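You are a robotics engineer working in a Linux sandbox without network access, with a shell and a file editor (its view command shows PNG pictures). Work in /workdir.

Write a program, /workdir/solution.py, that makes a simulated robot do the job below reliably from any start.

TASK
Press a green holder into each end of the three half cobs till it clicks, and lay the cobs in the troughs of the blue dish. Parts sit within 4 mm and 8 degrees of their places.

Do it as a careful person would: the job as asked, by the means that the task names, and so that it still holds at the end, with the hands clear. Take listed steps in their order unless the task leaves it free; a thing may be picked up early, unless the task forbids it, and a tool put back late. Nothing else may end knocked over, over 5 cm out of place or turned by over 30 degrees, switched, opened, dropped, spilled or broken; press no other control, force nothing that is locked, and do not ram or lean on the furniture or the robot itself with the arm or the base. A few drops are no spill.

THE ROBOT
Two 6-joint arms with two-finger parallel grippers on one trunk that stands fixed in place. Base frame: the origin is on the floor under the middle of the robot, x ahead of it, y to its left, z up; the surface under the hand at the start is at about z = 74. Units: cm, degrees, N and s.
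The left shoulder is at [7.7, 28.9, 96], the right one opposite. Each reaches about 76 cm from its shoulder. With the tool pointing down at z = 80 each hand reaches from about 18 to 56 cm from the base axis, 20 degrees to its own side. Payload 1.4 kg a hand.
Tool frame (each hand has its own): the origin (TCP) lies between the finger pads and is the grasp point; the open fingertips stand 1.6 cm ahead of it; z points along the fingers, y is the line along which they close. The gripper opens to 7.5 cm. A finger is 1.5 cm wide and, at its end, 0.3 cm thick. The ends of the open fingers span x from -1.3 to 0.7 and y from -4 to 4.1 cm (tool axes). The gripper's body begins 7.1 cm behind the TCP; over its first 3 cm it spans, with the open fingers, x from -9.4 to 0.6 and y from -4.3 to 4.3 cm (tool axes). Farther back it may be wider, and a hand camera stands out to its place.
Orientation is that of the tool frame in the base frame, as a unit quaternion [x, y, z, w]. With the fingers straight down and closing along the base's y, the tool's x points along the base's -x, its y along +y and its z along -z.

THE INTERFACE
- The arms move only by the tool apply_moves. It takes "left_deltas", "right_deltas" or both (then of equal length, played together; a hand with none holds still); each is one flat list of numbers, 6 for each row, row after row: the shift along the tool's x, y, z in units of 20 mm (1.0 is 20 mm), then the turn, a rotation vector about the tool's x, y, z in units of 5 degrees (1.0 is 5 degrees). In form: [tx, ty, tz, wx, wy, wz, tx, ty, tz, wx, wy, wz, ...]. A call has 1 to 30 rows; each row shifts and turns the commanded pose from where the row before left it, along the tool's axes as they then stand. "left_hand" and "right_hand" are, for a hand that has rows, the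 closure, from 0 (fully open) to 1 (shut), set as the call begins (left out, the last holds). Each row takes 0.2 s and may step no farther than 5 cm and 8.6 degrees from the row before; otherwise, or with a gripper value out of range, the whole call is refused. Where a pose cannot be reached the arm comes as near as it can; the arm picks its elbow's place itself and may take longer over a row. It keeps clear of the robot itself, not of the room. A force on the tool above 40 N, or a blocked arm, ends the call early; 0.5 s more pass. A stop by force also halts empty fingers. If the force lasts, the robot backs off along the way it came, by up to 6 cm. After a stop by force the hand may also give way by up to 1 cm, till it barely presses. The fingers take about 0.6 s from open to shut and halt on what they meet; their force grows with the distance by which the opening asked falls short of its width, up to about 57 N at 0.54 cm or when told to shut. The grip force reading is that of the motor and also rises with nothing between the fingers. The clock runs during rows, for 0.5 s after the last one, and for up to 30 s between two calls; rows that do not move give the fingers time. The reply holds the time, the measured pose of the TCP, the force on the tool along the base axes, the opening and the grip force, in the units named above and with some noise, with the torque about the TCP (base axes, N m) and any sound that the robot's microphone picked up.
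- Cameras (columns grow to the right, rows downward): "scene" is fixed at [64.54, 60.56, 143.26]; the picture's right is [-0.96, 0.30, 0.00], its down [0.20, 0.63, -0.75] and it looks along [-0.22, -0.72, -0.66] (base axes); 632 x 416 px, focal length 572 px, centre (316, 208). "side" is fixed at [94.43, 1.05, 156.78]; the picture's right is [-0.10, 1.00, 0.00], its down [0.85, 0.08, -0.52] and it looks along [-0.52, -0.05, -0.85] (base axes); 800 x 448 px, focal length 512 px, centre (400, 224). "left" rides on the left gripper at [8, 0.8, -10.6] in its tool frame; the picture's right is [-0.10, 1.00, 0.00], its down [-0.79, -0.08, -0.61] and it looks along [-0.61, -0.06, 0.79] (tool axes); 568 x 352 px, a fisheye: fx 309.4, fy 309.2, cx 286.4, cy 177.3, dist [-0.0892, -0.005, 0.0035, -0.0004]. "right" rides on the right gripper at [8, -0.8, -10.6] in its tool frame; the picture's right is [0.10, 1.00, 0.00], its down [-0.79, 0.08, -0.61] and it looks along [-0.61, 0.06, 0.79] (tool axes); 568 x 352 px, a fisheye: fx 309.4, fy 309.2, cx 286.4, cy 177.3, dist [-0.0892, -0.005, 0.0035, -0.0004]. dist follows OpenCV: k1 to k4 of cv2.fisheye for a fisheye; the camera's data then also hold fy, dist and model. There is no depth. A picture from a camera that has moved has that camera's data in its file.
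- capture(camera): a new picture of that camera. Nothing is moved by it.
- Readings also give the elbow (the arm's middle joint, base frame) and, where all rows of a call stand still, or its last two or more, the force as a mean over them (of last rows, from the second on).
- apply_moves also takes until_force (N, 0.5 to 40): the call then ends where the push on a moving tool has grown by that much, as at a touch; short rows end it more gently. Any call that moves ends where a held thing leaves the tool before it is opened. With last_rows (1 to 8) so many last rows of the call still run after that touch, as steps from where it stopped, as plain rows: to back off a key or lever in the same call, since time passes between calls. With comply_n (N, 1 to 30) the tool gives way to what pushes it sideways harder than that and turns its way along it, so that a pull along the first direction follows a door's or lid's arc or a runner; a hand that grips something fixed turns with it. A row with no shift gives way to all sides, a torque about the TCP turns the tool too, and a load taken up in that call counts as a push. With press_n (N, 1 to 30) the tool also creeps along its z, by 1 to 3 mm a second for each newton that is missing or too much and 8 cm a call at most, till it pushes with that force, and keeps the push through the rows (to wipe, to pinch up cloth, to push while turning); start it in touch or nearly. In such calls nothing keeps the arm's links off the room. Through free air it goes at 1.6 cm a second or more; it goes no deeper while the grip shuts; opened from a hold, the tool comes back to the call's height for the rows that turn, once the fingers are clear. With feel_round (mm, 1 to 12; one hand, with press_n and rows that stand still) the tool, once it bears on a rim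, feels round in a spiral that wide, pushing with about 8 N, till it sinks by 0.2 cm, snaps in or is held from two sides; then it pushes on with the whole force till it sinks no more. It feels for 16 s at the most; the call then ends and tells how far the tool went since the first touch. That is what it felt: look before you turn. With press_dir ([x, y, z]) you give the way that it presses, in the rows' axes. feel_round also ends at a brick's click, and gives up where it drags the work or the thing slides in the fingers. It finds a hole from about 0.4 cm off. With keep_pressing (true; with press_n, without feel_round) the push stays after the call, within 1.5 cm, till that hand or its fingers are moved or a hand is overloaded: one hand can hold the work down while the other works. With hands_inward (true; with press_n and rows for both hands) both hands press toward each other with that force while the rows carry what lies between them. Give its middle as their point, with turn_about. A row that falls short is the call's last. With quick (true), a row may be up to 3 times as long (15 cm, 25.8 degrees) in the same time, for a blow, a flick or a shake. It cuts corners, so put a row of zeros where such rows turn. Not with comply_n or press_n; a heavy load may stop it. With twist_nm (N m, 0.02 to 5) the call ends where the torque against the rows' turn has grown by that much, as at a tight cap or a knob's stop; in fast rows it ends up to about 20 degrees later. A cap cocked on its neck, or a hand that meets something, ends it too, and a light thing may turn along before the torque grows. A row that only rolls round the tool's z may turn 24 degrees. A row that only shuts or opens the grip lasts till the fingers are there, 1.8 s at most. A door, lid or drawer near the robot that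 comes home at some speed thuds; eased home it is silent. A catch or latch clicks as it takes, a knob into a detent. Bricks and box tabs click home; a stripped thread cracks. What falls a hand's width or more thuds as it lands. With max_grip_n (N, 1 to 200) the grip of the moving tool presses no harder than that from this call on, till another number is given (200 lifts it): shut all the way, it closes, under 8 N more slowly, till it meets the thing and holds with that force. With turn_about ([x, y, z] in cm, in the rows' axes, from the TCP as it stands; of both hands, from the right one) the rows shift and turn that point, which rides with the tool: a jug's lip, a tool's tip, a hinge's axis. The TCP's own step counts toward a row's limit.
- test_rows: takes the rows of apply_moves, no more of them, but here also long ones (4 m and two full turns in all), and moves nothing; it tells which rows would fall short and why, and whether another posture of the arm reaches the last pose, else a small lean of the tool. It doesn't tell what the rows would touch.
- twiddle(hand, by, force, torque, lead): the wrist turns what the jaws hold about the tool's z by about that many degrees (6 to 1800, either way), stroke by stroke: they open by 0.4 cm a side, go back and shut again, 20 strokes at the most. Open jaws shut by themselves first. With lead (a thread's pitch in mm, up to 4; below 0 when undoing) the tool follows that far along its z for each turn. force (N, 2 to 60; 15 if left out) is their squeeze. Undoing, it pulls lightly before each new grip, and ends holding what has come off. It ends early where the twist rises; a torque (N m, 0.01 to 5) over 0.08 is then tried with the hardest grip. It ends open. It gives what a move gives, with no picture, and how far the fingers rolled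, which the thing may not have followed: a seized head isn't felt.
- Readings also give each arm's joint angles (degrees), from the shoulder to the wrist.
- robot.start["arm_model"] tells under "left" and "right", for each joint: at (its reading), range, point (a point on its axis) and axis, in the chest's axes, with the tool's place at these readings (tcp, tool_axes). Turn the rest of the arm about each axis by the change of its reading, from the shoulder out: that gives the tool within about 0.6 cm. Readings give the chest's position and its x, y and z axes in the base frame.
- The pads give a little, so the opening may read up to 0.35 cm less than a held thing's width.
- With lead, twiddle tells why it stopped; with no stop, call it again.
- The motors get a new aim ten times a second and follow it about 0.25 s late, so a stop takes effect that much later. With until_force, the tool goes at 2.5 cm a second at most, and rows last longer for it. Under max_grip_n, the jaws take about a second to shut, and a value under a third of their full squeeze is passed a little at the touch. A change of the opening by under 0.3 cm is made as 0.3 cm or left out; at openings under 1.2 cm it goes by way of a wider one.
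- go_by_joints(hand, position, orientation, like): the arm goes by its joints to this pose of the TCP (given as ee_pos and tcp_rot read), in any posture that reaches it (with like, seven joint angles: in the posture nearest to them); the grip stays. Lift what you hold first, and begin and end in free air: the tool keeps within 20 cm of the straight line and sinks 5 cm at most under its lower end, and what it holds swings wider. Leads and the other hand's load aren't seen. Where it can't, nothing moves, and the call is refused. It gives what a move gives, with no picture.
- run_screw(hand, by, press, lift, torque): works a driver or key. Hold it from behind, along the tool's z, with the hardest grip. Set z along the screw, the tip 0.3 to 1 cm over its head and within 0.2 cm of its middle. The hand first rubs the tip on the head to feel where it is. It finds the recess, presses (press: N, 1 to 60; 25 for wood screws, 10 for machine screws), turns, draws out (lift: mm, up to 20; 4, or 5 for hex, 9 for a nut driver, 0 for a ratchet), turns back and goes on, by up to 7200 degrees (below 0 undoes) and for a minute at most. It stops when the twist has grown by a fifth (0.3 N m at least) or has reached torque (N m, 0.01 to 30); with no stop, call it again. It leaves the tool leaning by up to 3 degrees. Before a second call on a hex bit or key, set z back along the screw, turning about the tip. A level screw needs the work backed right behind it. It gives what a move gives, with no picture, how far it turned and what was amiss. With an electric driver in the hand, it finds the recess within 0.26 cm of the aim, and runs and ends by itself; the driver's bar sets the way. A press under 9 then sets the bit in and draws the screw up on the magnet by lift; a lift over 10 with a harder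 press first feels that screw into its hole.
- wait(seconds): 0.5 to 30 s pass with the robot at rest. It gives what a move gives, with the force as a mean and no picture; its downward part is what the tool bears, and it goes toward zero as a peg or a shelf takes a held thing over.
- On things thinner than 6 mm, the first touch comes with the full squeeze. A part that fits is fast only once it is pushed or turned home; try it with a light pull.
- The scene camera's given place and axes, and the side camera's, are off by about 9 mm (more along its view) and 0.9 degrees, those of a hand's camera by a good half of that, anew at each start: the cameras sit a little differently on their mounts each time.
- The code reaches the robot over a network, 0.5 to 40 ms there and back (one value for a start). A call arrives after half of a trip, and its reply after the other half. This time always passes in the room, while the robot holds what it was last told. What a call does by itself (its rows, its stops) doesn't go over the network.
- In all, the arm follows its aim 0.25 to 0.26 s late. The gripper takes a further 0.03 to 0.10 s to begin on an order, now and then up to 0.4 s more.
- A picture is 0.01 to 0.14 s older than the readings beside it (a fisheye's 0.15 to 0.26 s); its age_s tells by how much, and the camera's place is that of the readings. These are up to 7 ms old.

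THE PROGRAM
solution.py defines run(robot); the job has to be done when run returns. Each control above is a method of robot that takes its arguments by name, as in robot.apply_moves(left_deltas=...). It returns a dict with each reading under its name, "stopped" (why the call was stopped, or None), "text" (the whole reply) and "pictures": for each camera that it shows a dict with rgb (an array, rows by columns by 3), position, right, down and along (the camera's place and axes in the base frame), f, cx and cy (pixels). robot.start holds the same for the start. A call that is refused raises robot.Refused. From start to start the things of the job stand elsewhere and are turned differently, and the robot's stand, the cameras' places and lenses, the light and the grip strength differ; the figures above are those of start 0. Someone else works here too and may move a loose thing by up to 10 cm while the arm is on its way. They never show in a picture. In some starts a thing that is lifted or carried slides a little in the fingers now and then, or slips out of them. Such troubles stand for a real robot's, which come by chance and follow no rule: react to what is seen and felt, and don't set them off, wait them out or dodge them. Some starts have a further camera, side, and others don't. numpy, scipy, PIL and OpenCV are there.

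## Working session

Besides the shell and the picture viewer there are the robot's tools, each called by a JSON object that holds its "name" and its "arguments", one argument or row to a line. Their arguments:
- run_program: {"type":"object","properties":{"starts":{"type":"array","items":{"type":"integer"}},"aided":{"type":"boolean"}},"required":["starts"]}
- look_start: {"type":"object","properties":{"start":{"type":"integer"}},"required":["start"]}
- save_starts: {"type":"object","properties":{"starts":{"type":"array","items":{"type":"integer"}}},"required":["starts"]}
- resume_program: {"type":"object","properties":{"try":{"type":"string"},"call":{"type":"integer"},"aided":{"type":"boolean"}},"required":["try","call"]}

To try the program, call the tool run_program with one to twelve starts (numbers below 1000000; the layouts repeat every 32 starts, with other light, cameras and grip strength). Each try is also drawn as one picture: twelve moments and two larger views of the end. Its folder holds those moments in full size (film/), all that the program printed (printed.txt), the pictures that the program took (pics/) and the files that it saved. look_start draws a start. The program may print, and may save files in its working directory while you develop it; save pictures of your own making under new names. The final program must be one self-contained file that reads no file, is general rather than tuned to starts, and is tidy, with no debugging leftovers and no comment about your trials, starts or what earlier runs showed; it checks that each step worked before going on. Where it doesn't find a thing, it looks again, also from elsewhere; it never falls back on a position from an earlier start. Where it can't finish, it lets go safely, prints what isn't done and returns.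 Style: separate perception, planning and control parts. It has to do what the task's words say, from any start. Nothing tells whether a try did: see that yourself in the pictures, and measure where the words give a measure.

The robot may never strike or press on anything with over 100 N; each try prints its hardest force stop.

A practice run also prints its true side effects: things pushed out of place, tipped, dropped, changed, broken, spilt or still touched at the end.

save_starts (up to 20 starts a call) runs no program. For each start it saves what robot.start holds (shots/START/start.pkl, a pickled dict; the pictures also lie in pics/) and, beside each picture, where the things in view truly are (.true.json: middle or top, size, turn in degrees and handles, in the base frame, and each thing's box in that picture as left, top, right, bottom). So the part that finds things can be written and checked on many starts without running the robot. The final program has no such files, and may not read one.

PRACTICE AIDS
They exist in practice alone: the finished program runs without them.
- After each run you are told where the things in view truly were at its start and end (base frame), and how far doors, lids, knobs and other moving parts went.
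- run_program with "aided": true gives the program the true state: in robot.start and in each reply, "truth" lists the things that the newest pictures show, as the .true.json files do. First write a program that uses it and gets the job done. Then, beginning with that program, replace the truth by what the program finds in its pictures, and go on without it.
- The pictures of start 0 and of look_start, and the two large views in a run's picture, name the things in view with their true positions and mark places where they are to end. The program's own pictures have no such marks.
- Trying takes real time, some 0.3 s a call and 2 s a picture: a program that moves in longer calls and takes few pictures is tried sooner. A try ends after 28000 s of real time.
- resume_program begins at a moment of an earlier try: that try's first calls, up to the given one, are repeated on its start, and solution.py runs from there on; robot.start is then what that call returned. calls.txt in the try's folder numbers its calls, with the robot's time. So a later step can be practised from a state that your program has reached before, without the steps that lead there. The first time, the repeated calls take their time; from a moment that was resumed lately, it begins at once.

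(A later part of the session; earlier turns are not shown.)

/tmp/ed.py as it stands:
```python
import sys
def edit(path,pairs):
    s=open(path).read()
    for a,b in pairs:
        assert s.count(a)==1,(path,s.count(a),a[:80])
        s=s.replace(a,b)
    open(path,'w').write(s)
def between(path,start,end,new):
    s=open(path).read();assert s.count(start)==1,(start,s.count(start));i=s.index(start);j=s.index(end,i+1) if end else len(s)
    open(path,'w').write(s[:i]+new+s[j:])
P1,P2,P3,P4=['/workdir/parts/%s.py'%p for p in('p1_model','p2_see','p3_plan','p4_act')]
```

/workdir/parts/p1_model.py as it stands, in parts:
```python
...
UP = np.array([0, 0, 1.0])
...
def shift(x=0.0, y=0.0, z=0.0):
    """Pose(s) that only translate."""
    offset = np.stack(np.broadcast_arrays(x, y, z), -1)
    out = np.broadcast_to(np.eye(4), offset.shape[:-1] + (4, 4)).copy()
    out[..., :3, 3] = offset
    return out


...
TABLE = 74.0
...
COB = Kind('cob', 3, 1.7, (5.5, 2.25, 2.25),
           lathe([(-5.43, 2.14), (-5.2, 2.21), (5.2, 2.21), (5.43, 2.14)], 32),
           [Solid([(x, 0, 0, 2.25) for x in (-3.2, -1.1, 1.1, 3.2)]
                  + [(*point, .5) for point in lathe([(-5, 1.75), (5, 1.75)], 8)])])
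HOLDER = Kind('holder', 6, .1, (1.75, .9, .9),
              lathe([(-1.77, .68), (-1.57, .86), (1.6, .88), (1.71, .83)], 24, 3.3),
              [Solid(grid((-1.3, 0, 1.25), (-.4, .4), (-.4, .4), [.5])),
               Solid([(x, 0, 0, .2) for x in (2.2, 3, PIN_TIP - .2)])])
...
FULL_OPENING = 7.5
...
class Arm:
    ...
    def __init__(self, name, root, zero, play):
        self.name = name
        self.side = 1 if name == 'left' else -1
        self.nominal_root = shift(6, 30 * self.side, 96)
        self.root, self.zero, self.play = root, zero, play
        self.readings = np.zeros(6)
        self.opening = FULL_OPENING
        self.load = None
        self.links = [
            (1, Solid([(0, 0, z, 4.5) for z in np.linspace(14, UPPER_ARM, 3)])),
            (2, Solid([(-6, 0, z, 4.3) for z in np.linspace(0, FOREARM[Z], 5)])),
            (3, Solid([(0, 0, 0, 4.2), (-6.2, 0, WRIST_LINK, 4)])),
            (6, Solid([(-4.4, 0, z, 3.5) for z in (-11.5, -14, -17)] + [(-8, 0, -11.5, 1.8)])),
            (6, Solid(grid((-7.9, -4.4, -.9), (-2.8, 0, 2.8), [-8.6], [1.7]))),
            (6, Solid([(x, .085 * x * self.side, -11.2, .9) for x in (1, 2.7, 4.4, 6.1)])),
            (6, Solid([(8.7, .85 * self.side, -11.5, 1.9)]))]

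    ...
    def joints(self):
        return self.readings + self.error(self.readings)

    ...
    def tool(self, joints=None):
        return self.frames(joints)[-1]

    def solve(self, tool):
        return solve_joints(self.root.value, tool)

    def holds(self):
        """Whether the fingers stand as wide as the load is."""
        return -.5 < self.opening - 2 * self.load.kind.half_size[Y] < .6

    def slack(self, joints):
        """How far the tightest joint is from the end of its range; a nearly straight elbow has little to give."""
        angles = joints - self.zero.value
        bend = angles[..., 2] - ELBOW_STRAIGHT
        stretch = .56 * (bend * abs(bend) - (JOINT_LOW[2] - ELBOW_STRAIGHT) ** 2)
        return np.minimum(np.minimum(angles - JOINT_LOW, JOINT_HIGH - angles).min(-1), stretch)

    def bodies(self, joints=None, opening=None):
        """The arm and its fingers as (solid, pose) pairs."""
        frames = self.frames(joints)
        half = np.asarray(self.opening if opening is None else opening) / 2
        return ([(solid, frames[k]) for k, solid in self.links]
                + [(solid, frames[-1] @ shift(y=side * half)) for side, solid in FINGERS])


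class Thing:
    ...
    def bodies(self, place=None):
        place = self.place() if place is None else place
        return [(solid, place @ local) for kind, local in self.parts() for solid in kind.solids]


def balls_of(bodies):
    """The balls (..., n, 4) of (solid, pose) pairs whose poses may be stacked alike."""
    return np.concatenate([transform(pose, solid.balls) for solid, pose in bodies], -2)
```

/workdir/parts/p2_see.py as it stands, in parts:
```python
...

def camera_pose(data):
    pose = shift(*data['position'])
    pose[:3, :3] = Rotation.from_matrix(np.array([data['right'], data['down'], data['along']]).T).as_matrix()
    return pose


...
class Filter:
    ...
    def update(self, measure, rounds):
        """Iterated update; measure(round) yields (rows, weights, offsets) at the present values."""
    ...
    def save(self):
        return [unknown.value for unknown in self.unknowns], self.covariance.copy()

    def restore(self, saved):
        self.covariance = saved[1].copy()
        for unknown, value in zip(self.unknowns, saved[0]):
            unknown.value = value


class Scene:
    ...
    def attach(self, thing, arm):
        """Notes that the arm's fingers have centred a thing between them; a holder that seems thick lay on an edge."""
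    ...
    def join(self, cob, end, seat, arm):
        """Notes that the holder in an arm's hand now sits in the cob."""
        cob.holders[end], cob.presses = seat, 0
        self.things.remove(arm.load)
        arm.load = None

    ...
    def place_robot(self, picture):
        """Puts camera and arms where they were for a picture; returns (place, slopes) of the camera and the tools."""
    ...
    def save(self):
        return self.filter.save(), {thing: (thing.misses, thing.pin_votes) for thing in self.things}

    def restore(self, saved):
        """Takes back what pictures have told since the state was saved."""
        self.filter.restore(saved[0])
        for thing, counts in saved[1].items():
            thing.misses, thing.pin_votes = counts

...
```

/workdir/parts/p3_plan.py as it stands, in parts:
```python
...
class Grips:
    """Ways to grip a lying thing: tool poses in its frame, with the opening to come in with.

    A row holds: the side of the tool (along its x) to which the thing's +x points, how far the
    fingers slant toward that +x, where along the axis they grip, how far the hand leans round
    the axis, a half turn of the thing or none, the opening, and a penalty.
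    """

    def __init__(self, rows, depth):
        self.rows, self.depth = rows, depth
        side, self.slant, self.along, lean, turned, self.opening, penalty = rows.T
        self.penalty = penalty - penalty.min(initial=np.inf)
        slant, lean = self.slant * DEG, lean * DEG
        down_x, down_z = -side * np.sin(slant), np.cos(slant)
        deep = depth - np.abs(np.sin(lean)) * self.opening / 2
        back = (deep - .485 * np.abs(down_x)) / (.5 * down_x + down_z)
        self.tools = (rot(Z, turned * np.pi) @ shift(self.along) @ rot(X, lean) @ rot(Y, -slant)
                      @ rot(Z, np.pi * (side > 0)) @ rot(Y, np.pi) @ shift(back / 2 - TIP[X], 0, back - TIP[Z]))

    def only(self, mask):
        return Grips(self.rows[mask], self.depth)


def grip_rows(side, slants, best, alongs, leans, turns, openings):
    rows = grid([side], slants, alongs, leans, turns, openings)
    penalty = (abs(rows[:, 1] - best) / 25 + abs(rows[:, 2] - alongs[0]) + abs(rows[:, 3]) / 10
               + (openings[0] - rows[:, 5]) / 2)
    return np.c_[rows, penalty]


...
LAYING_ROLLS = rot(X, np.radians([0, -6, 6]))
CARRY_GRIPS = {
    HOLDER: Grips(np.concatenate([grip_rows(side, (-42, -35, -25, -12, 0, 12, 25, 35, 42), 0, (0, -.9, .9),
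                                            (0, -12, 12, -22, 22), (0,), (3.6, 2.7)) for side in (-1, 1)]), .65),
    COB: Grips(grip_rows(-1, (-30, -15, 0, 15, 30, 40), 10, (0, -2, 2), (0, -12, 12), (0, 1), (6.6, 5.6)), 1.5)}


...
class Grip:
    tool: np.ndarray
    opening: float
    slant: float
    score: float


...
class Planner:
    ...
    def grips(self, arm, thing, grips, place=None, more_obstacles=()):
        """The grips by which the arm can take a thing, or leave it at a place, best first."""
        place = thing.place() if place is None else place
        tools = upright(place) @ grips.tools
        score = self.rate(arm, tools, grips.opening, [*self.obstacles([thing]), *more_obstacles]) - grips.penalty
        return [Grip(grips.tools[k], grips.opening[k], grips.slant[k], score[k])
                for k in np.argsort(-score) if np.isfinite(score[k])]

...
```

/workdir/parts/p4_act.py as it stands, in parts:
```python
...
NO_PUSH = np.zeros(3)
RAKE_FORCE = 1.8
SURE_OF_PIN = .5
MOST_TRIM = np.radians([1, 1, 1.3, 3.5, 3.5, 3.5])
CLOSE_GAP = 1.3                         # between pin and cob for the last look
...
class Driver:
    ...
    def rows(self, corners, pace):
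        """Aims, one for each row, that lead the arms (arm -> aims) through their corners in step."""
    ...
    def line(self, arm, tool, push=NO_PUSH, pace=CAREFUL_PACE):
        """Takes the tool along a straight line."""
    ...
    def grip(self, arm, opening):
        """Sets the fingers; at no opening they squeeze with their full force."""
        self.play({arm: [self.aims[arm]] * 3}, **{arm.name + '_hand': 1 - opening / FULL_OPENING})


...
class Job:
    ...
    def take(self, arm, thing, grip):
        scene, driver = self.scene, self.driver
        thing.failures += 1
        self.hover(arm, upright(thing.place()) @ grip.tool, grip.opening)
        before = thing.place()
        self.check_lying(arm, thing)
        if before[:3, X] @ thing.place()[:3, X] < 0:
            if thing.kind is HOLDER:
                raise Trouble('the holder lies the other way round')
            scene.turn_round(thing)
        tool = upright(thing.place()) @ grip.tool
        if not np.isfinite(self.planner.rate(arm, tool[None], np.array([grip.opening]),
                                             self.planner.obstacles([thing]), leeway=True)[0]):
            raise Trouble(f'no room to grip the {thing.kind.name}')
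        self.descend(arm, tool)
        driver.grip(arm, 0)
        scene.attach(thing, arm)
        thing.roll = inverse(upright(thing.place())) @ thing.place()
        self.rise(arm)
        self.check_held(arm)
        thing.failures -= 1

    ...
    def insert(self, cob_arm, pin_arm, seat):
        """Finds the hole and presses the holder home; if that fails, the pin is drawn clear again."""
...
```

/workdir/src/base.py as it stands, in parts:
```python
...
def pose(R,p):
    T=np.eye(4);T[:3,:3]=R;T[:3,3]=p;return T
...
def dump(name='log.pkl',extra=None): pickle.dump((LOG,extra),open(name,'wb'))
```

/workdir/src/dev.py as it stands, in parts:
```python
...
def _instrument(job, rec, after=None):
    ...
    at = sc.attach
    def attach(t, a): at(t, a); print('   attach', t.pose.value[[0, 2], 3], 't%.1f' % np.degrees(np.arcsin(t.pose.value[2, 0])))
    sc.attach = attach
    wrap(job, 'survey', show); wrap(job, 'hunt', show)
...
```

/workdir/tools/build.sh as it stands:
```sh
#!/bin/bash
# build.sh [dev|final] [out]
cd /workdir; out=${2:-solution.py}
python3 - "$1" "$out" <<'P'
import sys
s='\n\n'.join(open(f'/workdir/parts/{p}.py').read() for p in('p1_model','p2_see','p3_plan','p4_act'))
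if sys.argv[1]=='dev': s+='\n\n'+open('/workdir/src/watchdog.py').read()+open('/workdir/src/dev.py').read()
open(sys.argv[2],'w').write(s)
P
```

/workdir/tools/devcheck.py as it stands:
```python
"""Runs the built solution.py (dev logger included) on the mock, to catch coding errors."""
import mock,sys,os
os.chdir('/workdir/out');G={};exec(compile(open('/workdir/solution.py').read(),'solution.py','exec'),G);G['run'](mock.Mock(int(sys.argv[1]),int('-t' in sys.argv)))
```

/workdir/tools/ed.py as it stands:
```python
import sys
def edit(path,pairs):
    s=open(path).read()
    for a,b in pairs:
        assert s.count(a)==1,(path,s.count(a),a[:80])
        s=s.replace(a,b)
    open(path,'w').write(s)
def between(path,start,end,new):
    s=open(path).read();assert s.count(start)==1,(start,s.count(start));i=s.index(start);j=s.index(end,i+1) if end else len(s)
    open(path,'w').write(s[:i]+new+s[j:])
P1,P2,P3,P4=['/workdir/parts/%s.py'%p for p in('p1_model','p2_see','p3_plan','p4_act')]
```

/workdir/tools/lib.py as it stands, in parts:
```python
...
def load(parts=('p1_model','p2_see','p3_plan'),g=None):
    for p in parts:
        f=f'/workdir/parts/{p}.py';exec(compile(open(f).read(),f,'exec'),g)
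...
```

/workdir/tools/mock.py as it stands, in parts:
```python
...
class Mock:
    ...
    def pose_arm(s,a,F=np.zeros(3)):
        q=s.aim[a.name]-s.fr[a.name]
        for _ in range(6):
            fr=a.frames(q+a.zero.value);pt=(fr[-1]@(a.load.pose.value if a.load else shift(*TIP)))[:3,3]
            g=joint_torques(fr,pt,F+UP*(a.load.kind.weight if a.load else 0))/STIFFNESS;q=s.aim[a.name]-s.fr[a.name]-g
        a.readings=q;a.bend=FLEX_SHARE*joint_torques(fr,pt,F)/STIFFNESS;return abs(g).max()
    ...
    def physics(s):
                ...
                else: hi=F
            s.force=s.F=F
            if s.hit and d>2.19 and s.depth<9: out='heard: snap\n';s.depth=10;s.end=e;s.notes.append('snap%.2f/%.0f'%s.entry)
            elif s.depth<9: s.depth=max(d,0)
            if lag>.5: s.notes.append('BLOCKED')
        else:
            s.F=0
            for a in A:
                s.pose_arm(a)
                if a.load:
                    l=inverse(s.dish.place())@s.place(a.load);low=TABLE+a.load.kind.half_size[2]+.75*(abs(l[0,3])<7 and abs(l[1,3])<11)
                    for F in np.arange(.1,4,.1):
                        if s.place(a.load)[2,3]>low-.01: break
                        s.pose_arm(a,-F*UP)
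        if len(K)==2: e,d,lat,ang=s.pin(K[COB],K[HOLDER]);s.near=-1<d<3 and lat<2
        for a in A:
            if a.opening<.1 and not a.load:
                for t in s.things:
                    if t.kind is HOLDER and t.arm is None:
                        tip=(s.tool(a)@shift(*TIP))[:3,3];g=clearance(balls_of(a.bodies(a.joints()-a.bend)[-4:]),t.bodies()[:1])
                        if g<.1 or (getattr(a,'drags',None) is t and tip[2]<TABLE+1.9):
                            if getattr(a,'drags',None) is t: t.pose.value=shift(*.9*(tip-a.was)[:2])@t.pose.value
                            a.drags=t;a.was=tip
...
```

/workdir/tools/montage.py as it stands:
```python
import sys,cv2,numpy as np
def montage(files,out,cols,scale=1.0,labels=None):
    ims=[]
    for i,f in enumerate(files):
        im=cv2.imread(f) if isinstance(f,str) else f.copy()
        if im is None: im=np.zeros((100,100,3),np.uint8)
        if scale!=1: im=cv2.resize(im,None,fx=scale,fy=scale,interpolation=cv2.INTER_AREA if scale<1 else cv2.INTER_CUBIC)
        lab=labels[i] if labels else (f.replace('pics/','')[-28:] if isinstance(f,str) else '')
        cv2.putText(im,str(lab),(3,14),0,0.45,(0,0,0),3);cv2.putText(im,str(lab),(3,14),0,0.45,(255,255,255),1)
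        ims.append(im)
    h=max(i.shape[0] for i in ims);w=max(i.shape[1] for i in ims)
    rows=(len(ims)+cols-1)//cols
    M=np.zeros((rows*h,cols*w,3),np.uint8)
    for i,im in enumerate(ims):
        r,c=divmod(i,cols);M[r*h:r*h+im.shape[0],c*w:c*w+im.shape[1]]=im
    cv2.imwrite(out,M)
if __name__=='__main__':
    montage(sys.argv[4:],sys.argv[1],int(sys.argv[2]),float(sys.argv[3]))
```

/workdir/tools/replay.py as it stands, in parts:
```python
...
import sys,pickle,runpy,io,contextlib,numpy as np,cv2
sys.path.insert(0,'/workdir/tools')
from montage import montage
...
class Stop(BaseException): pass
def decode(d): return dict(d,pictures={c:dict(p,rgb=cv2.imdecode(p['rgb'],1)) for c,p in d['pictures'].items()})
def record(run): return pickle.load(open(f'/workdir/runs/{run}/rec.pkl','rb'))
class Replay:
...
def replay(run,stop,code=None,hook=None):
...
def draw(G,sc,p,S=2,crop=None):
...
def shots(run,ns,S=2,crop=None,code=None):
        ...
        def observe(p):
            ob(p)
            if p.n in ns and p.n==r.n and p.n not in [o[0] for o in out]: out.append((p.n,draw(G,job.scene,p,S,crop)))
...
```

```bash
cd /workdir && cat > /tmp/e.py <<'E'
import sys; sys.path.insert(0,'/workdir/tools')
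from ed import *
edit(P1,[("""        self.opening = FULL_OPENING
        self.load = None
""","""        self.opening = self.asked_opening = FULL_OPENING
        self.load = None
"""),
("""        \"\"\"Whether the fingers stand as wide as the load is.\"\"\"
        return -.5 < self.opening - 2 * self.load.kind.half_size[Y] < .6
""","""        \"\"\"Whether the fingers have been halted, and stand as wide as the load is.\"\"\"
        return self.opening > self.asked_opening + .12 and -.5 < self.opening - 2 * self.load.kind.half_size[Y] < .6
""")])
edit(P3,[("""    the axis, a half turn of the thing or none, the opening, and a penalty.
    \"\"\"

    def __init__(self, rows, depth):
        self.rows, self.depth = rows, depth
""","""    the axis, a half turn of the thing or none, the opening, and a penalty.  The fingers end
    at a depth below the axis, and are told to shut as far as 'shut'.
    \"\"\"

    def __init__(self, rows, depth, shut=0.0):
        self.rows, self.depth, self.shut = rows, depth, shut
"""),
("return Grips(self.rows[mask], self.depth)","return Grips(self.rows[mask], self.depth, self.shut)"),
("""CARRY_GRIPS = {
    HOLDER: Grips(np.concatenate([grip_rows(side, (-42, -35, -25, -12, 0, 12, 25, 35, 42), 0, (0, -.9, .9),
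                                            (0, -12, 12, -22, 22), (0,), (3.6, 2.7)) for side in (-1, 1)]), .65),
    COB: Grips(grip_rows(-1, (-30, -15, 0, 15, 30, 40), 10, (0, -2, 2), (0, -12, 12), (0, 1), (6.6, 5.6)), 1.5)}
""","""# A holder is carried with a mild squeeze: a hard one could shoot it out of leaning fingers.
CARRY_GRIPS = {
    HOLDER: Grips(np.concatenate([grip_rows(side, (-42, -35, -25, -12, 0, 12, 25, 35, 42), 0, (0, -.9, .9),
                                            (0, -12, 12, -22, 22), (0,), (3.6, 2.7)) for side in (-1, 1)]), .65, 1.45),
    COB: Grips(grip_rows(-1, (-30, -15, 0, 15, 30, 40), 10, (0, -2, 2), (0, -12, 12), (0, 1), (6.6, 5.6)), 1.7)}
"""),
("""    opening: float
    slant: float
""","""    opening: float
    shut: float
    slant: float
"""),
("Grip(grips.tools[k], grips.opening[k], grips.slant[k], score[k])","Grip(grips.tools[k], grips.opening[k], grips.shut, grips.slant[k], score[k])")])
edit(P4,[("""        \"\"\"Sets the fingers; at no opening they squeeze with their full force.\"\"\"
""","""        \"\"\"Sets the fingers; they squeeze the harder the more the opening falls short of what they hold.\"\"\"
        arm.asked_opening = opening
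"""),
("""        driver.grip(arm, 0)
        scene.attach(thing, arm)
""","""        if thing.kind is HOLDER:
            driver.line(arm, shift(z=-FEEL_FOR_TABLE) @ tool)
        driver.grip(arm, grip.shut)
        scene.attach(thing, arm)
"""),
("""RAKE_FORCE = 1.8
""","""RAKE_FORCE = 1.8
FEEL_FOR_TABLE = .8                     # so far below a grip on a holder the soft arm aims, to rest its fingertips
""")])
edit('/workdir/tools/mock.py',[("""                s.pose_arm(a)
                if a.load:
""","""                s.pose_arm(a)
                for F in np.arange(.1,4,.1):
                    b=balls_of(a.bodies(a.joints()-a.bend)[-4:])
                    if (b[:,2]-b[:,3]).min()>TABLE-.01: break
                    s.pose_arm(a,-F*UP)
                if a.load:
""")])
E
python3 /tmp/e.py && grep -n "def rise" -A8 parts/p4_act.py && sed -n 128,138p tools/mock.py | cut -c1-200
```

```text
276:    def rise(self, arm):
277-        """Lifts the hand straight up, as far as the arm allows."""
278-        tools = shift(z=np.linspace(0, HOVER, 11)) @ arm.tool(self.driver.goals[arm])
279-        able = np.cumprod(arm.slack(arm.solve(tools)) > 0).sum()
280-        if able > 1:
281-            self.driver.line(arm, tools[able - 1])
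282-
283-    # ---- looking
284-
    def hand(s,a,c):
        w=7.5*(1-c)
        if a.load and w>2*a.load.kind.half_size[1]: s.drop(a)
        if not a.load and w<a.opening:
            for t in s.things:
                if t.kind is DISH or t.arm: continue
                L=inverse(s.tool(a))@t.place();l=inverse(L)@[0,0,1,1];r=t.kind.half_size[1]
                if abs(l[0])<t.kind.half_size[0]+.3 and abs(l[2])<r+.3 and abs(L[1,3])<a.opening/2-r+.3 and w<2*r:
                    s.notes.append('%s%s%.2f'%(a.name[0].upper(),t.kind.name[0],abs(L[1,3])));Scene.attach(type('F',(),dict(filter=type('G',(),dict(loosen=lambda *a:0))))(),t,a);a.opening=4.47 if t.ki
        if not a.load: a.opening=w
    def watch(s):
```

```bash
cd /workdir && cat > /tmp/e.py <<'E'
import sys; sys.path.insert(0,'/workdir/tools')
from ed import *
edit(P4,[("""            driver.line(arm, shift(z=-FEEL_FOR_TABLE) @ tool)
""","""            self.feel_for_table(arm, tool)
"""),
("""    def rise(self, arm):
""","""    def feel_for_table(self, arm, tool):
        \"\"\"Lets the fingertips, which stand just above the table, sink lightly onto it.\"\"\"
        lower = shift(z=-.8) @ tool
        if arm.slack(arm.solve(lower)) > 0:
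            self.driver.line(arm, lower)
        else:
            self.driver.line(arm, tool, push=-UP)

    def rise(self, arm):
"""),
("""FEEL_FOR_TABLE = .8                     # so far below a grip on a holder the soft arm aims, to rest its fingertips
""","")])
edit('/workdir/src/dev.py',[("""'t%.1f' % np.degrees(np.arcsin(t.pose.value[2, 0])))
    sc.attach""","""'t%.1f' % np.degrees(np.arcsin(t.pose.value[2, 0])), 'w%.2f' % a.opening, 'lean%.0f' % np.degrees(np.arcsin(a.tool()[2, 1])), 'tip%.2f' % (balls_of(a.bodies()) @ (0, 0, 1, -1) - TABLE).min())
    sc.attach""")])
E
python3 /tmp/e.py && tools/build.sh dev && timeout 500 python3 tools/devcheck.py 15 2>&1 | tail -5
```

```text
cpu 108 snaps 6 ['Done.']
```

{"name": "run_program", "arguments": {
  "starts": [79,36,111,55],
  "aided": true
}}

```text
start 79: the program ran to its end; ended at 1055 s after 644 calls; force stops 0; side effects: none; picture: runs/025_start79/film.png
truly, at the start (base frame, cm): corn dish middle [59.2, -6.0, 75.0], turned -133.0 degrees; half corn cob middle [60.4, 19.6, 76.2], turned -141.0 degrees; half corn cob middle [49.4, 8.8, 76.2], turned -150.0 degrees; half corn cob middle [33.0, -11.2, 76.2], turned -179.0 degrees; corn holder middle [73.2, 11.7, 74.9], turned -86.0 degrees; corn holder middle [66.0, 9.5, 74.9], turned -38.0 degrees; corn holder middle [72.9, -0.3, 74.9], turned -130.0 degrees; corn holder middle [42.3, -8.1, 74.9], turned -33.0 degrees; corn holder middle [42.8, -18.9, 74.9], turned 34.0 degrees; corn holder middle [53.4, -22.8, 74.9], turned 57.0 degrees; crooked bamboo piece middle [26.7, -20.4, 75.0], turned -45.0 degrees; zigzag bamboo piece middle [34.9, -29.9, 75.0], turned -133.0 degrees; hooked bamboo piece middle [17.5, -23.9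, 75.0], turned -131.0 degrees; tee bamboo piece middle [24.0, -32.2, 75.0], turned -47.0 degrees; thick bamboo piece middle [32.2, -40.4, 75.0], turned 41.0 degrees; long bamboo piece middle [12.2, -33.2, 75.0], turned -132.0 degrees
truly, at the end (base frame, cm): corn dish middle [59.2, -6.0, 75.0], turned -133.0 degrees; half corn cob middle [54.4, -1.5, 76.9], turned -133.0 degrees; half corn cob middle [64.0, -10.7, 77.0], turned -132.0 degrees; half corn cob middle [59.1, -6.1, 76.9], turned -133.0 degrees; corn holder middle [59.8, -15.3, 77.0], turned -42.0 degrees; corn holder middle [63.3, -1.6, 76.9], turned -43.0 degrees; corn holder middle [68.1, -6.1, 77.0], turned -42.0 degrees; corn holder middle [54.8, -10.6, 76.9], turned -43.0 degrees; corn holder middle [58.6, 3.0, 76.9], turned -43.0 degrees; corn holder middle [50.1, -6.0, 76.9], turned -43.0 degrees; zigzag bamboo piece middle [34.9, -29.9, 75.0], turned -133.0 degrees; tee bamboo piece middle [24.0, -32.2, 75.0], turned -47.0 degrees; crooked bamboo piece middle [26.7, -20.4, 75.0], turned -45.0 degrees; thick bamboo piece middle [32.2, -40.4, 75.0], turned 41.0 degrees; hooked bamboo piece middle [17.5, -23.9, 75.0], turned -131.0 degrees; long bamboo piece middle [12.2, -33.2, 75.0], turned -132.0 degrees
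cpu 121 snaps 6 ['Done.']

start 36: the program ran to its end; ended at 730 s after 447 calls; force stops 0; side effects: none; picture: runs/025_start36/film.png
truly, at the start (base frame, cm): corn dish middle [54.1, -2.0, 75.0], turned -136.0 degrees; half corn cob middle [57.1, 21.9, 76.2], turned -178.0 degrees; half corn cob middle [43.0, 10.9, 76.2], turned -141.0 degrees; half corn cob middle [26.0, -9.6, 76.2], turned 129.0 degrees; corn holder middle [68.5, 14.3, 74.9], turned -124.0 degrees; corn holder middle [64.5, 9.1, 74.9], turned -53.0 degrees; corn holder middle [72.1, 6.6, 74.9], turned -139.0 degrees; corn holder middle [37.5, -10.8, 74.9], turned -21.0 degrees; corn holder middle [37.6, -22.4, 74.9], turned 43.0 degrees; corn holder middle [47.0, -19.0, 74.9], turned 74.0 degrees; crooked bamboo piece middle [19.6, -20.4, 75.0], turned -45.0 degrees; zigzag bamboo piece middle [27.8, -29.9, 75.0], turned -133.0 degrees; tee bamboo piece middle [17.0, -32.2, 75.0], turned -47.0 degrees; thick bamboo piece middle [25.1, -40.4, 75.0], turned 41.0 degrees; leaflet middle [67.5, -21.4, 87.3], turned -137.0 degrees
truly, at the end (base frame, cm): corn dish middle [54.1, -2.0, 75.0], turned -136.0 degrees; half corn cob middle [49.6, 2.6, 77.0], turned -136.0 degrees; half corn cob middle [58.8, -6.8, 76.9], turned -136.0 degrees; half corn cob middle [54.2, -2.1, 76.9], turned 44.0 degrees; corn holder middle [63.2, -2.5, 76.9], turned -46.0 degrees; corn holder middle [54.3, -11.2, 76.9], turned -46.0 degrees; corn holder middle [58.6, 2.3, 76.9], turned 134.0 degrees; corn holder middle [49.7, -6.4, 76.9], turned -46.0 degrees; corn holder middle [54.0, 7.0, 76.9], turned -46.0 degrees; corn holder middle [45.2, -1.7, 76.9], turned 134.0 degrees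; zigzag bamboo piece middle [27.8, -29.9, 75.0], turned -133.0 degrees; thick bamboo piece middle [25.1, -40.4, 75.0], turned 41.0 degrees; crooked bamboo piece middle [19.6, -20.4, 75.0], turned -45.0 degrees; tee bamboo piece middle [17.0, -32.2, 75.0], turned -47.0 degrees; leaflet middle [26.6, -63.4, 87.3], turned -135.0 degrees; leaflet middle [67.5, -21.4, 87.3], turned -137.0 degrees
cpu 43 snaps 6 ['Done.']

start 111: the program ran to its end; ended at 1251 s after 836 calls; force stops 0; side effects: cob is still touched; picture: runs/025_start111/film.png
truly, at the start (base frame, cm): corn dish middle [59.2, -6.0, 75.0], turned -133.0 degrees; half corn cob middle [60.4, 19.6, 76.2], turned -141.0 degrees; half corn cob middle [49.4, 8.8, 76.2], turned -150.0 degrees; half corn cob middle [33.0, -11.2, 76.2], turned -179.0 degrees; corn holder middle [73.2, 11.7, 74.9], turned -86.0 degrees; corn holder middle [66.0, 9.5, 74.9], turned -38.0 degrees; corn holder middle [72.9, -0.3, 74.9], turned -130.0 degrees; corn holder middle [42.3, -8.1, 74.9], turned -33.0 degrees; corn holder middle [42.8, -18.9, 74.9], turned 34.0 degrees; corn holder middle [53.4, -22.8, 74.9], turned 57.0 degrees; crooked bamboo piece middle [26.7, -20.4, 75.0], turned -45.0 degrees; zigzag bamboo piece middle [34.9, -29.9, 75.0], turned -133.0 degrees; hooked bamboo piece middle [17.5, -23.9, 75.0], turned -131.0 degrees; tee bamboo piece middle [24.0, -32.2, 75.0], turned -47.0 degrees; long bamboo piece middle [12.2, -33.2, 75.0], turned -132.0 degrees; thick bamboo piece middle [32.2, -40.4, 75.0], turned 41.0 degrees
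truly, at the end (base frame, cm): corn dish middle [59.0, -5.8, 75.0], turned -132.0 degrees; half corn cob middle [46.9, -15.9, 84.2], turned 116.0 degrees; half corn cob middle [58.9, -5.9, 76.9], turned -132.0 degrees; half corn cob middle [63.7, -10.6, 77.0], turned -132.0 degrees; corn holder middle [59.6, -15.2, 76.9], turned -42.0 degrees; corn holder middle [63.0, -1.3, 76.9], turned 138.0 degrees; corn holder middle [49.5, -21.3, 86.2], turned -152.0 degrees; corn holder middle [54.7, -10.6, 76.9], turned -42.0 degrees; corn holder middle [67.8, -6.0, 76.9], turned 138.0 degrees; corn holder middle [44.4, -10.6, 82.2], turned 29.0 degrees; crooked bamboo piece middle [26.7, -20.4, 75.0], turned -45.0 degrees; hooked bamboo piece middle [17.5, -23.9, 75.0], turned -131.0 degrees; tee bamboo piece middle [24.0, -32.2, 75.0], turned -47.0 degrees; zigzag bamboo piece middle [34.9, -29.9, 75.0], turned -133.0 degrees; long bamboo piece middle [12.2, -33.2, 75.0], turned -132.0 degrees; thick bamboo piece middle [32.2, -40.4, 75.0], turned 41.0 degrees
cpu 153 snaps 6 ['Trouble: a holder is not where it was', 'Trouble: a holder is not where it was', 'Trouble: a holder is not where it was', 'Trouble: a holder is not where it was', 'Trouble: a cob is not where it was', 'Trouble: a holder is not where it was', 'Trouble: a holder is not where it was', 'Trouble: a holder is not where it was']

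start 55: the program ran to its end; ended at 912 s after 715 calls; force stops 0; side effects: none; picture: runs/025_start55/film.png
truly, at the start (base frame, cm): corn dish middle [53.7, -10.6, 75.0], turned -134.0 degrees; half corn cob middle [53.6, 12.2, 76.2], turned -150.0 degrees; half corn cob middle [39.7, 1.3, 76.2], turned 47.0 degrees; half corn cob middle [28.1, -10.6, 76.2], turned 141.0 degrees; corn holder middle [65.7, 5.7, 74.9], turned -146.0 degrees; corn holder middle [65.4, -4.7, 74.9], turned -43.0 degrees; corn holder middle [73.4, -0.6, 74.9], turned -171.0 degrees; corn holder middle [41.1, -16.0, 74.9], turned -18.0 degrees; corn holder middle [33.7, -21.7, 74.9], turned 27.0 degrees; corn holder middle [48.1, -25.5, 74.9], turned 92.0 degrees; crooked bamboo piece middle [19.6, -27.5, 75.0], turned -45.0 degrees; zigzag bamboo piece middle [27.8, -37.0, 75.0], turned -133.0 degrees; tee bamboo piece middle [17.0, -39.3, 75.0], turned -47.0 degrees; thick bamboo piece middle [25.1, -47.4, 75.0], turned 41.0 degrees; leaflet middle [69.1, -28.1, 87.3], turned -135.0 degrees
truly, at the end (base frame, cm): corn dish middle [53.5, -10.6, 75.0], turned -134.0 degrees; half corn cob middle [53.9, 12.2, 76.3], turned -149.0 degrees; half corn cob middle [39.7, 1.3, 76.3], turned 47.0 degrees; half corn cob middle [28.1, -10.6, 76.2], turned 141.0 degrees; corn holder middle [46.6, 6.5, 74.9], turned 105.0 degrees; corn holder middle [65.0, -3.4, 74.9], turned 131.0 degrees; corn holder middle [78.4, 0.0, 74.9], turned -172.0 degrees; corn holder middle [41.1, -16.0, 74.9], turned -18.0 degrees; corn holder middle [33.7, -21.7, 74.9], turned 27.0 degrees; corn holder middle [47.4, -25.6, 74.9], turned 93.0 degrees; zigzag bamboo piece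 middle [27.8, -37.0, 75.0], turned -133.0 degrees; crooked bamboo piece middle [19.6, -27.5, 75.0], turned -45.0 degrees; thick bamboo piece middle [25.1, -47.4, 75.0], turned 41.0 degrees; tee bamboo piece middle [17.0, -39.3, 75.0], turned -47.0 degrees; leaflet middle [69.1, -28.1, 87.3], turned -135.0 degrees; iron frame middle [11.0, -54.8, 74.9], turned -135.0 degrees
cpu 126 snaps 0 ['Trouble: a holder is not where it was', 'Trouble: something is in the way of the right hand', 'Trouble: something is in the way of the right hand', 'Trouble: something is in the way of the right hand', 'Trouble: something is in the way of the right hand', 'Trouble: something is in the way of the right hand', 'Trouble: something is in the way of the right hand', 'Trouble: something is in the way of the right hand']
```

```bash
cd /workdir; cut -c1-200 runs/025_start55/log.txt | grep -v "push\|held [0-9]" | head -60
```

```text
1 t0 survey
   things d10[ 54. -11.] c11[40.  1.] c12[ 28. -11.] c13[54. 12.] h14[ 42. -17.]v1.7 h15[ 35. -22.]v0.1 h16[ 48. -25.]v0.7 h17[66. -6.]v2.1 h18[65.  5.]v0.3 h19[72. -1.]v0.2 missing []
35 t64 hunt
   things d10[ 54. -11.] c11[40.  1.] c13[54. 12.] h17[66. -6.]v3.9 h18[65.  5.]v1.0 h19[72. -1.]v0.5 c12[ 28. -11.] h16[ 48. -25.]v0.5 h14[ 42. -17.]v1.2 h15[ 35. -22.]v0.1 missing []
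45 t86 hunt
   things c11[40.  1.] h18[65.  5.]v1.8 c12[ 28. -11.] h16[ 48. -25.]v0.5 h14[ 42. -17.]v1.2 h15[ 35. -22.]v0.1 d10[ 54. -11.] c13[54. 12.] h19[72. -1.]v0.2 h17[66. -6.]v0.1 missing []
59 t106 hunt
   things h18[65.  5.]v2.2 c12[ 28. -11.] h16[ 48. -25.]v1.2 h14[ 42. -17.]v1.8 h15[ 35. -22.]v1.0 d10[ 54. -11.] c13[54. 12.] h19[72. -1.]v0.5 h17[66. -6.]v1.3 c11[40.  1.] missing []
67 t115 hunt
   things c12[ 28. -11.] h16[ 48. -25.]v1.2 h14[ 42. -17.]v3.0 h15[ 35. -22.]v1.4 c13[54. 12.] h17[66. -6.]v2.5 c11[40.  1.] d10[ 54. -11.] h19[72. -1.]v0.2 h18[65.  4.]v0.5 missing []
75 t124 hunt
   things c12[ 28. -11.] h16[ 48. -25.]v1.2 h14[ 42. -17.]v2.8 h15[ 35. -22.]v1.4 c11[40.  1.] d10[ 54. -11.] h18[65.  5.]v1.8 c13[54. 12.] h19[72. -1.]v0.6 h17[ 42. -15.]v0.0 missing []
87 t143 hunt
   things c12[ 28. -11.] h16[ 48. -25.]v1.4 h14[ 42. -17.]v4.4 h15[ 35. -22.]v2.1 c11[40.  1.] d10[ 54. -11.] h18[65.  5.]v2.3 c13[54. 12.] h19[72. -1.]v0.8 h17[66. -6.]v1.0 missing []
91 t143 take R h17[66. -6.] slant-25/open3.6/sc-1.0
   lying 92 holder m1.00 v0.19  true-est [-0.95 -0.69 -0.  ] 
Trouble: a holder is not where it was
93 t151 recover
99 t154 take R h17[67. -5.] slant-25/open3.6/sc-1.4
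   lying 100 holder m0.93 v0.65  true-est [-0.95 -0.5   0.  ] 
   settle 102 8 [0.86 0.56 2.66] [0. 0. 0. 0. 0. 0.]
Trouble: something is in the way of the right hand
110 t168 recover
114 t168 hunt
   things c12[ 28. -11.] h16[ 48. -25.]v1.4 h14[ 42. -17.]v4.6 h15[ 35. -22.]v2.2 c11[40.  1.] d10[ 54. -11.] h18[65.  5.]v3.7 c13[54. 12.] h19[77. -1.]v0.2 h17[67. -7.]v1.2 missing []
126 t186 hunt
   things c12[ 28. -11.] h16[ 48. -25.]v1.7 h14[ 42. -17.]v5.4 h15[ 35. -22.]v2.1 c11[40.  1.] h18[65.  5.]v4.1 c13[54. 12.] h19[77. -1.]v0.4 h17[66. -7.]v2.7 d10[ 54. -11.] missing []
136 t198 hunt
   things c12[ 28. -11.] h16[ 48. -25.]v1.7 h14[ 42. -17.]v5.9 h15[ 35. -22.]v2.1 c11[40.  1.] h18[65.  4.]v5.7 c13[54. 12.] h19[77. -1.]v0.1 h17[66. -7.]v1.5 d10[ 54. -11.] missing []
152 t225 hunt
   things c12[ 28. -11.] h16[ 48. -25.]v1.8 h14[ 42. -17.]v6.3 h15[ 35. -22.]v2.2 c11[40.  1.] h18[65.  4.]v6.1 c13[54. 12.] h19[77. -1.]v0.3 h17[66. -7.]v3.4 d10[ 54. -11.] missing []
158 t228 rake h19[77. -1.]
158 t228 take R h15[ 35. -22.] slant0/open3.6/sc3.1
   lying 159 holder m0.98 v2.41  true-est [-0.1   0.49 -0.01] 
   settle 161 8 [0.08 0.05 0.35] [-0.3  1.   0.6 -2.4  0.7 -0.5]
   settle 170 8 [0.06 0.04 1.06] [0. 0. 0. 0. 0. 0.]
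Trouble: something is in the way of the right hand
178 t254 recover
183 t256 rake h19[77. -1.]
183 t256 take R h14[ 42. -17.] slant0/open3.6/sc3.0
   lying 184 holder m1.00 v6.65  true-est [-0.03  0.55  0.  ] 
   settle 186 8 [0.1  0.15 0.62] [0. 0. 0. 0. 0. 0.]
Trouble: something is in the way of the right hand
194 t271 recover
199 t273 rake h19[77. -1.]
199 t273 take L h18[65.  4.] slant42/open3.6/sc-1.1
   lying 200 holder m1.00 v6.45  true-est [-0.25  0.6   0.  ] 
   attach [0.42 1.63] t42.8 w1.82 lean-23 tip0.57
209 t288 carry L
   lying 216 holder m1.00 v6.46  true-est [-0.27  0.65 -0.  ] 
217 t300 rake h19[77. -1.]
217 t300 take R h16[ 48. -25.] slant0/open3.6/sc2.8
   lying 218 holder m1.00 v1.90  true-est [0.93 1.3  0.04] 
   settle 220 8 [0.15 0.14 0.79] [0. 0. 0. 0. 0. 0.]
Trouble: something is in the way of the right hand
228 t315 recover
233 t317 rake h19[77. -1.]
233 t317 take R h15[ 35. -22.] slant0/open3.6/sc3.1
   lying 234 holder m0.98 v3.00  true-est [ 0.01  0.47 -0.02] 
   settle 236 8 [-0.04  0.01  0.28] [-0.3  1.   0.1 -3.3  0.1 -0.3]
```

```bash
cd /workdir && cut -c1-150 runs/025_start111/log.txt | grep "Trouble\|take\|rake\|lay\|set_aside\|Not done\|!.*stop" | cut -c1-90 | head -80
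```

```text
35 t57 take L h16[68. 10.] slant-42/open3.6/sc-2.0
53 t94 rake h17[73. -0.]
66 t126 rake h17[70. -0.]
80 t163 rake h17[66.  4.]
92 t194 rake h19[74. 12.]
104 t220 rake h19[70. 12.]
116 t241 take R h17[59.  8.] slant42/open3.6/sc1.1
Trouble: a holder is not where it was
131 t257 take R h17[59.  8.] slant42/open3.6/sc1.2
Trouble: a holder is not where it was
143 t266 take R h17[59.  8.] slant42/open3.6/sc1.2
Trouble: a holder is not where it was
155 t274 take R h17[59.  8.] slant42/open3.6/sc1.1
Trouble: a holder is not where it was
172 t299 rake h19[67. 13.]
186 t335 take R h14[44. -8.] slant0/open3.6/sc3.0
205 t366 take R c11[50. 10.] slant30/open6.6/sc3.2
215 t384 take L h14[45. -9.] slant27/open4.0/sc3.2
255 t444 take L h16[41. -1.] slant13/open4.0/sc2.7
294 t510 lay R
307 t526 take L h19[63. 15.] slant-12/open3.6/sc-0.7
329 t557 take R h15[ 45. -18.] slant0/open3.6/sc3.0
347 t587 take R c12[ 34. -11.] slant30/open6.6/sc3.2
355 t601 take L h19[47.  7.] slant20/open4.0/sc3.2
391 t659 take L h15[41. -3.] slant20/open4.0/sc3.2
429 t718 lay R
445 t737 take R c12[55. -1.] slant30/open6.6/sc3.1
455 t749 lay R
471 t766 take R h18[ 55. -21.] slant-12/open3.6/sc2.6
491 t797 take L c13[61. 20.] slant30/open6.6/sc1.1
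Trouble: a cob is not where it was
501 t803 take R c12[65. -9.] slant42/open6.6/sc2.1
516 t827 lay R
531 t841 take L c13[61. 20.] slant30/open5.6/sc0.6
542 t854 take R h18[ 53. -21.] slant13/open4.0/sc2.8
577 t907 take R h17[59.  8.] slant40/open4.0/sc2.1
Trouble: a holder is not where it was
592 t925 take R h17[59.  8.] slant40/open4.0/sc2.0
Trouble: a holder is not where it was
606 t937 take R h17[60.  9.] slant40/open4.0/sc1.5
Trouble: a holder is not where it was
620 t952 take R h17[60.  9.] slant40/open4.0/sc1.3
Trouble: the holder lies the other way round
634 t968 take R h17[60.  9.] slant40/open4.0/sc1.6
Trouble: a holder is not where it was
648 t982 take R h17[59.  8.] slant40/open4.0/sc2.0
Trouble: a holder is not where it was
662 t998 take R h17[60.  9.] slant40/open4.0/sc1.2
   ! 720 stopped in row 4 (left hand): the arm was blocked; the commanded pose is now the 
Trouble: stopped in row 4 (left hand): the arm was blocked; the commanded pose is now the 
Trouble: the holder did not click in
730 t1093 set_aside R
747 t1121 take R h17[ 43. -10.] slant20/open4.0/sc3.2
790 t1196 lay L
790 t1196 set_aside L
Trouble: something is in the way of the left hand
805 t1212 lay L
805 t1212 set_aside L
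Trouble: something is in the way of the left hand
816 t1231 set_aside L
Trouble: the left arm did not get to where it was sent
821 t1236 set_aside L
Trouble: the left arm did not get to where it was sent
826 t1240 set_aside L
Trouble: the left arm did not get to where it was sent
831 t1244 set_aside L
Trouble: the left arm did not get to where it was sent
836 t1248 set_aside L
Trouble: the left arm did not get to where it was sent
Not done: a cob has 2 of its 2 holders and lies 16.2 cm off a trough
```

```bash
cd /workdir && cat > /tmp/v4.py <<'E'
import sys; sys.path.insert(0,'/workdir/tools')
from replay import *
run=sys.argv[1]
class Done(BaseException): pass
box={}
def hook(job,r,G):
    sv=job.survey
    def f():
        sv(); box.update(job=job,r=r,G=G); raise Stop
    job.survey=f
job,r,G=replay(run,200,code=sys.argv[2] if len(sys.argv)>2 else None,hook=hook)
sc=job.scene
for a in sc.arms: print(a.name,'root',G['to_step'](G['inverse'](a.nominal_root)@a.root.value)*[1,1,1,57,57,57],'zero',np.degrees(a.zero.value))
for c,u in sc.cameras.items():
    n=sc.nominal_mounts.get(c); n=G['camera_pose'](r.start['pictures'][c]) if n is None else n
    print(c,G['to_step'](G['inverse'](n)@u.value)*[1,1,1,57,57,57])
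ims=[]
for n,p in job.shots.items():
    s=sc.save(); sc.observe(p); print(n,p.camera[:2],' '.join('%s%.1f'%(t.kind.name[0],t.match) for t in sc.things if t.match==t.match),'light %d'%np.median(p.light))
    ims.append(draw(G,sc,p,1)); sc.restore(s)
import pickle;pickle.dump(ims,open('/tmp/ims.pkl','wb'))
E
timeout 400 python3 /tmp/v4.py 025_start55
```

```text
left root [-0.35 -0.56  0.13  0.13 -0.77 -0.09] zero [-0.38 -0.32  1.02 -1.79 -1.05  1.35]
right root [ 1.41 -0.53 -1.62  0.04 -3.63  0.24] zero [ 0.89 -0.33 -2.44  9.72  2.35 -0.35]
left [-0.02  0.77  0.2  -0.25 -0.23 -0.2 ]
right [-0.31 -0.59  0.9  -0.58 -0.11 -1.55]
scene [-1.27 -0.2   0.44 -0.61  1.17 -0.33]
side [ 1.   -0.24 -1.79 -1.05 -0.04  0.82]
3 sc d0.8 c1.0 c1.0 c1.0 h1.0 h1.0 h1.0 h1.0 h0.9 h1.0 light 122
4 si d0.9 c1.0 c0.9 c1.0 h1.0 h1.0 h1.0 h1.0 h1.0 h1.0 light 95
6 le d1.0 c1.0 h1.0 h1.0 light 116
8 le d1.0 c0.8 c1.0 h0.5 h1.0 h1.0 light 121
10 le d1.0 c1.0 c1.0 h1.0 h1.0 h1.0 light 127
12 le d1.0 c1.0 light 123
14 le d0.9 c1.0 c1.0 h1.0 h1.0 h1.0 light 152
16 le d1.0 c1.0 c1.0 h0.9 h1.0 light 94
18 le d1.0 c1.0 c0.7 h1.0 h1.0 h1.0 h1.0 h1.0 light 120
21 ri d0.9 c1.0 h1.0 h1.0 h0.6 h1.0 h1.0 h1.0 light 122
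23 ri d0.9 c0.9 c1.0 h1.0 h1.0 light 133
25 ri d0.0 c0.0 h0.0 h0.0 h0.0 light 129
27 ri d0.2 c0.3 c0.8 c1.0 h1.0 h1.0 h1.0 light 119
29 ri d0.7 c0.0 c0.0 h1.0 h0.3 h1.0 h1.0 h1.0 h1.0 light 121
31 ri d0.7 c0.7 c0.0 c0.7 h0.2 h0.0 h0.0 h1.0 light 155
33 ri d0.2 c0.5 c0.3 h0.0 h0.0 h1.0 h0.9 h1.0 light 99
```

```bash
cd /workdir && cat > /tmp/v5.py <<'E'
import sys; sys.path.insert(0,'/workdir/tools')
from replay import *
ims=[]
def hook(job,r,G):
    sc=job.scene;ob=sc.observe
    def f(p):
        first=not hasattr(p,'seen');p.seen=1
        if first and p.camera=='right': sc.place_robot(p);a=draw(G,sc,p,1)
        ob(p)
        if p.camera=='right':
            print(r.n,p.n,' '.join('%s%.1f'%(t.kind.name[0],t.match) for t in sc.things if t.match==t.match),'zero',np.degrees(sc.arms[1].zero.value),'q',np.degrees(sc.arms[1].readings).round() if first else '')
            if first: ims.append(np.vstack([a,draw(G,sc,p,1)]))
    sc.observe=f
    sv=job.survey
    def g(): sv(); raise Stop
    job.survey=g
job,r,G=replay('025_start55',200,hook=hook)
cv2.imwrite('/tmp/a.png',np.hstack(ims[:3]))
E
timeout 400 python3 /tmp/v5.py
```

```text
21 21 d0.9 zero [ 0.43 -0.88 -0.45  4.07  3.42 -1.37] q [  3.  45.  85.  44. -40.  73.]
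23 23 d0.8 zero [-0.04 -0.86 -0.07  6.05  3.14 -2.25] q [ 40.  52.  63.  40.   1. -55.]
25 25 d0.0 zero [-0.06 -0.88 -0.08  5.9   3.11 -2.04] q [36. 59. 48. 47. 16. 51.]
27 27 d0.7 zero [-0.31  0.13 -0.42  3.77  1.59 -2.51] q [ 55.  62.  50.  73.  26. -26.]
29 29 d0.6 zero [ 0.15  0.1  -0.27  3.31  1.88 -1.81] q [ 32.  50.  66.  80.  27. -67.]
31 31 d0.7 zero [ 0.06  0.16 -0.44  3.42  2.1  -2.31] q [ 11.  51.  73.  80. -21.  46.]
33 33 d0.0 zero [ 0.04  0.12 -0.46  3.4   2.1  -2.17] q [ 13.  37.  90.  35. -19. -22.]
34 21 d0.9 c1.0 zero [ 0.05  0.05 -1.41  5.08  1.66 -1.75] q 
34 23 d0.7 c0.6 c0.6 zero [-0.01 -0.11 -1.37  5.68  1.6  -1.89] q 
34 25 d0.0 c0.0 zero [-0.02 -0.15 -1.39  5.69  1.59 -1.87] q 
34 27 d0.8 c0.8 c0.9 c0.9 zero [ 0.28 -0.41 -2.87  7.18  2.17 -1.52] q 
34 29 d0.7 c0.0 c0.0 zero [ 0.41 -0.37 -2.6   6.74  2.23 -1.31] q 
34 31 d0.7 c0.7 c0.0 c1.0 zero [ 0.37 -0.29 -2.6   6.63  2.24 -1.47] q 
34 33 d0.1 c0.2 c0.1 zero [ 0.36 -0.31 -2.6   6.61  2.24 -1.4 ] q 
34 21 d0.9 c1.0 h1.0 h1.0 h0.6 h1.0 h1.0 h1.0 zero [ 0.42 -0.31 -3.08  7.54  2.13 -1.06] q 
34 23 d0.6 c0.6 c0.6 h0.5 h0.0 zero [ 0.3  -0.36 -2.85  7.85  1.92 -1.19] q 
34 25 d0.2 c0.0 h0.1 h0.0 h0.0 zero [ 0.29 -0.41 -2.86  7.85  1.91 -1.17] q 
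34 27 d0.9 c0.9 c1.0 c1.0 h1.0 h1.0 h1.0 zero [ 0.87 -0.12 -4.46  9.27  2.32 -0.26] q 
34 29 d0.7 c0.0 c0.0 h1.0 h0.3 h1.0 h1.0 h1.0 h1.0 zero [ 1.02  0.55 -4.04  8.2   2.5  -0.13] q 
34 31 d0.7 c0.7 c0.0 c0.6 h0.1 h0.0 h0.0 h1.0 zero [ 1.03  0.6  -4.22  8.36  2.51 -0.27] q 
34 33 d0.1 c0.2 c0.1 h0.0 h0.1 h0.0 zero [ 1.03  0.59 -4.22  8.34  2.51 -0.2 ] q 
34 21 d0.9 c1.0 h1.0 h1.0 h0.5 h1.0 h1.0 h1.0 zero [ 0.92  0.45 -4.28  8.18  2.52  0.92] q 
34 23 d0.7 c0.7 c0.8 h1.0 h1.0 zero [ 1.52  0.12 -1.97  9.73  1.98  1.99] q 
34 25 d0.0 c0.0 h0.0 h0.0 h0.0 zero [ 1.45  0.   -1.98  9.79  1.93  2.06] q 
34 27 d0.0 c0.1 c0.7 c0.1 h0.2 h0.0 h0.0 zero [ 1.33 -0.17 -2.15  9.68  1.99  1.69] q 
34 29 d0.7 c0.0 c0.0 h1.0 h0.2 h1.0 h1.0 h1.0 h1.0 zero [ 1.16  0.71 -2.52  9.07  2.14  0.26] q 
34 31 d0.7 c0.7 c0.0 c0.7 h0.2 h0.0 h0.0 h0.8 h0.5 zero [ 1.04  0.56 -2.6   9.41  2.19 -0.28] q 
34 33 d0.2 c0.5 c0.1 h0.0 h0.0 h0.2 h0.4 h0.2 zero [ 0.89 -0.33 -2.44  9.72  2.35 -0.35] q 
```

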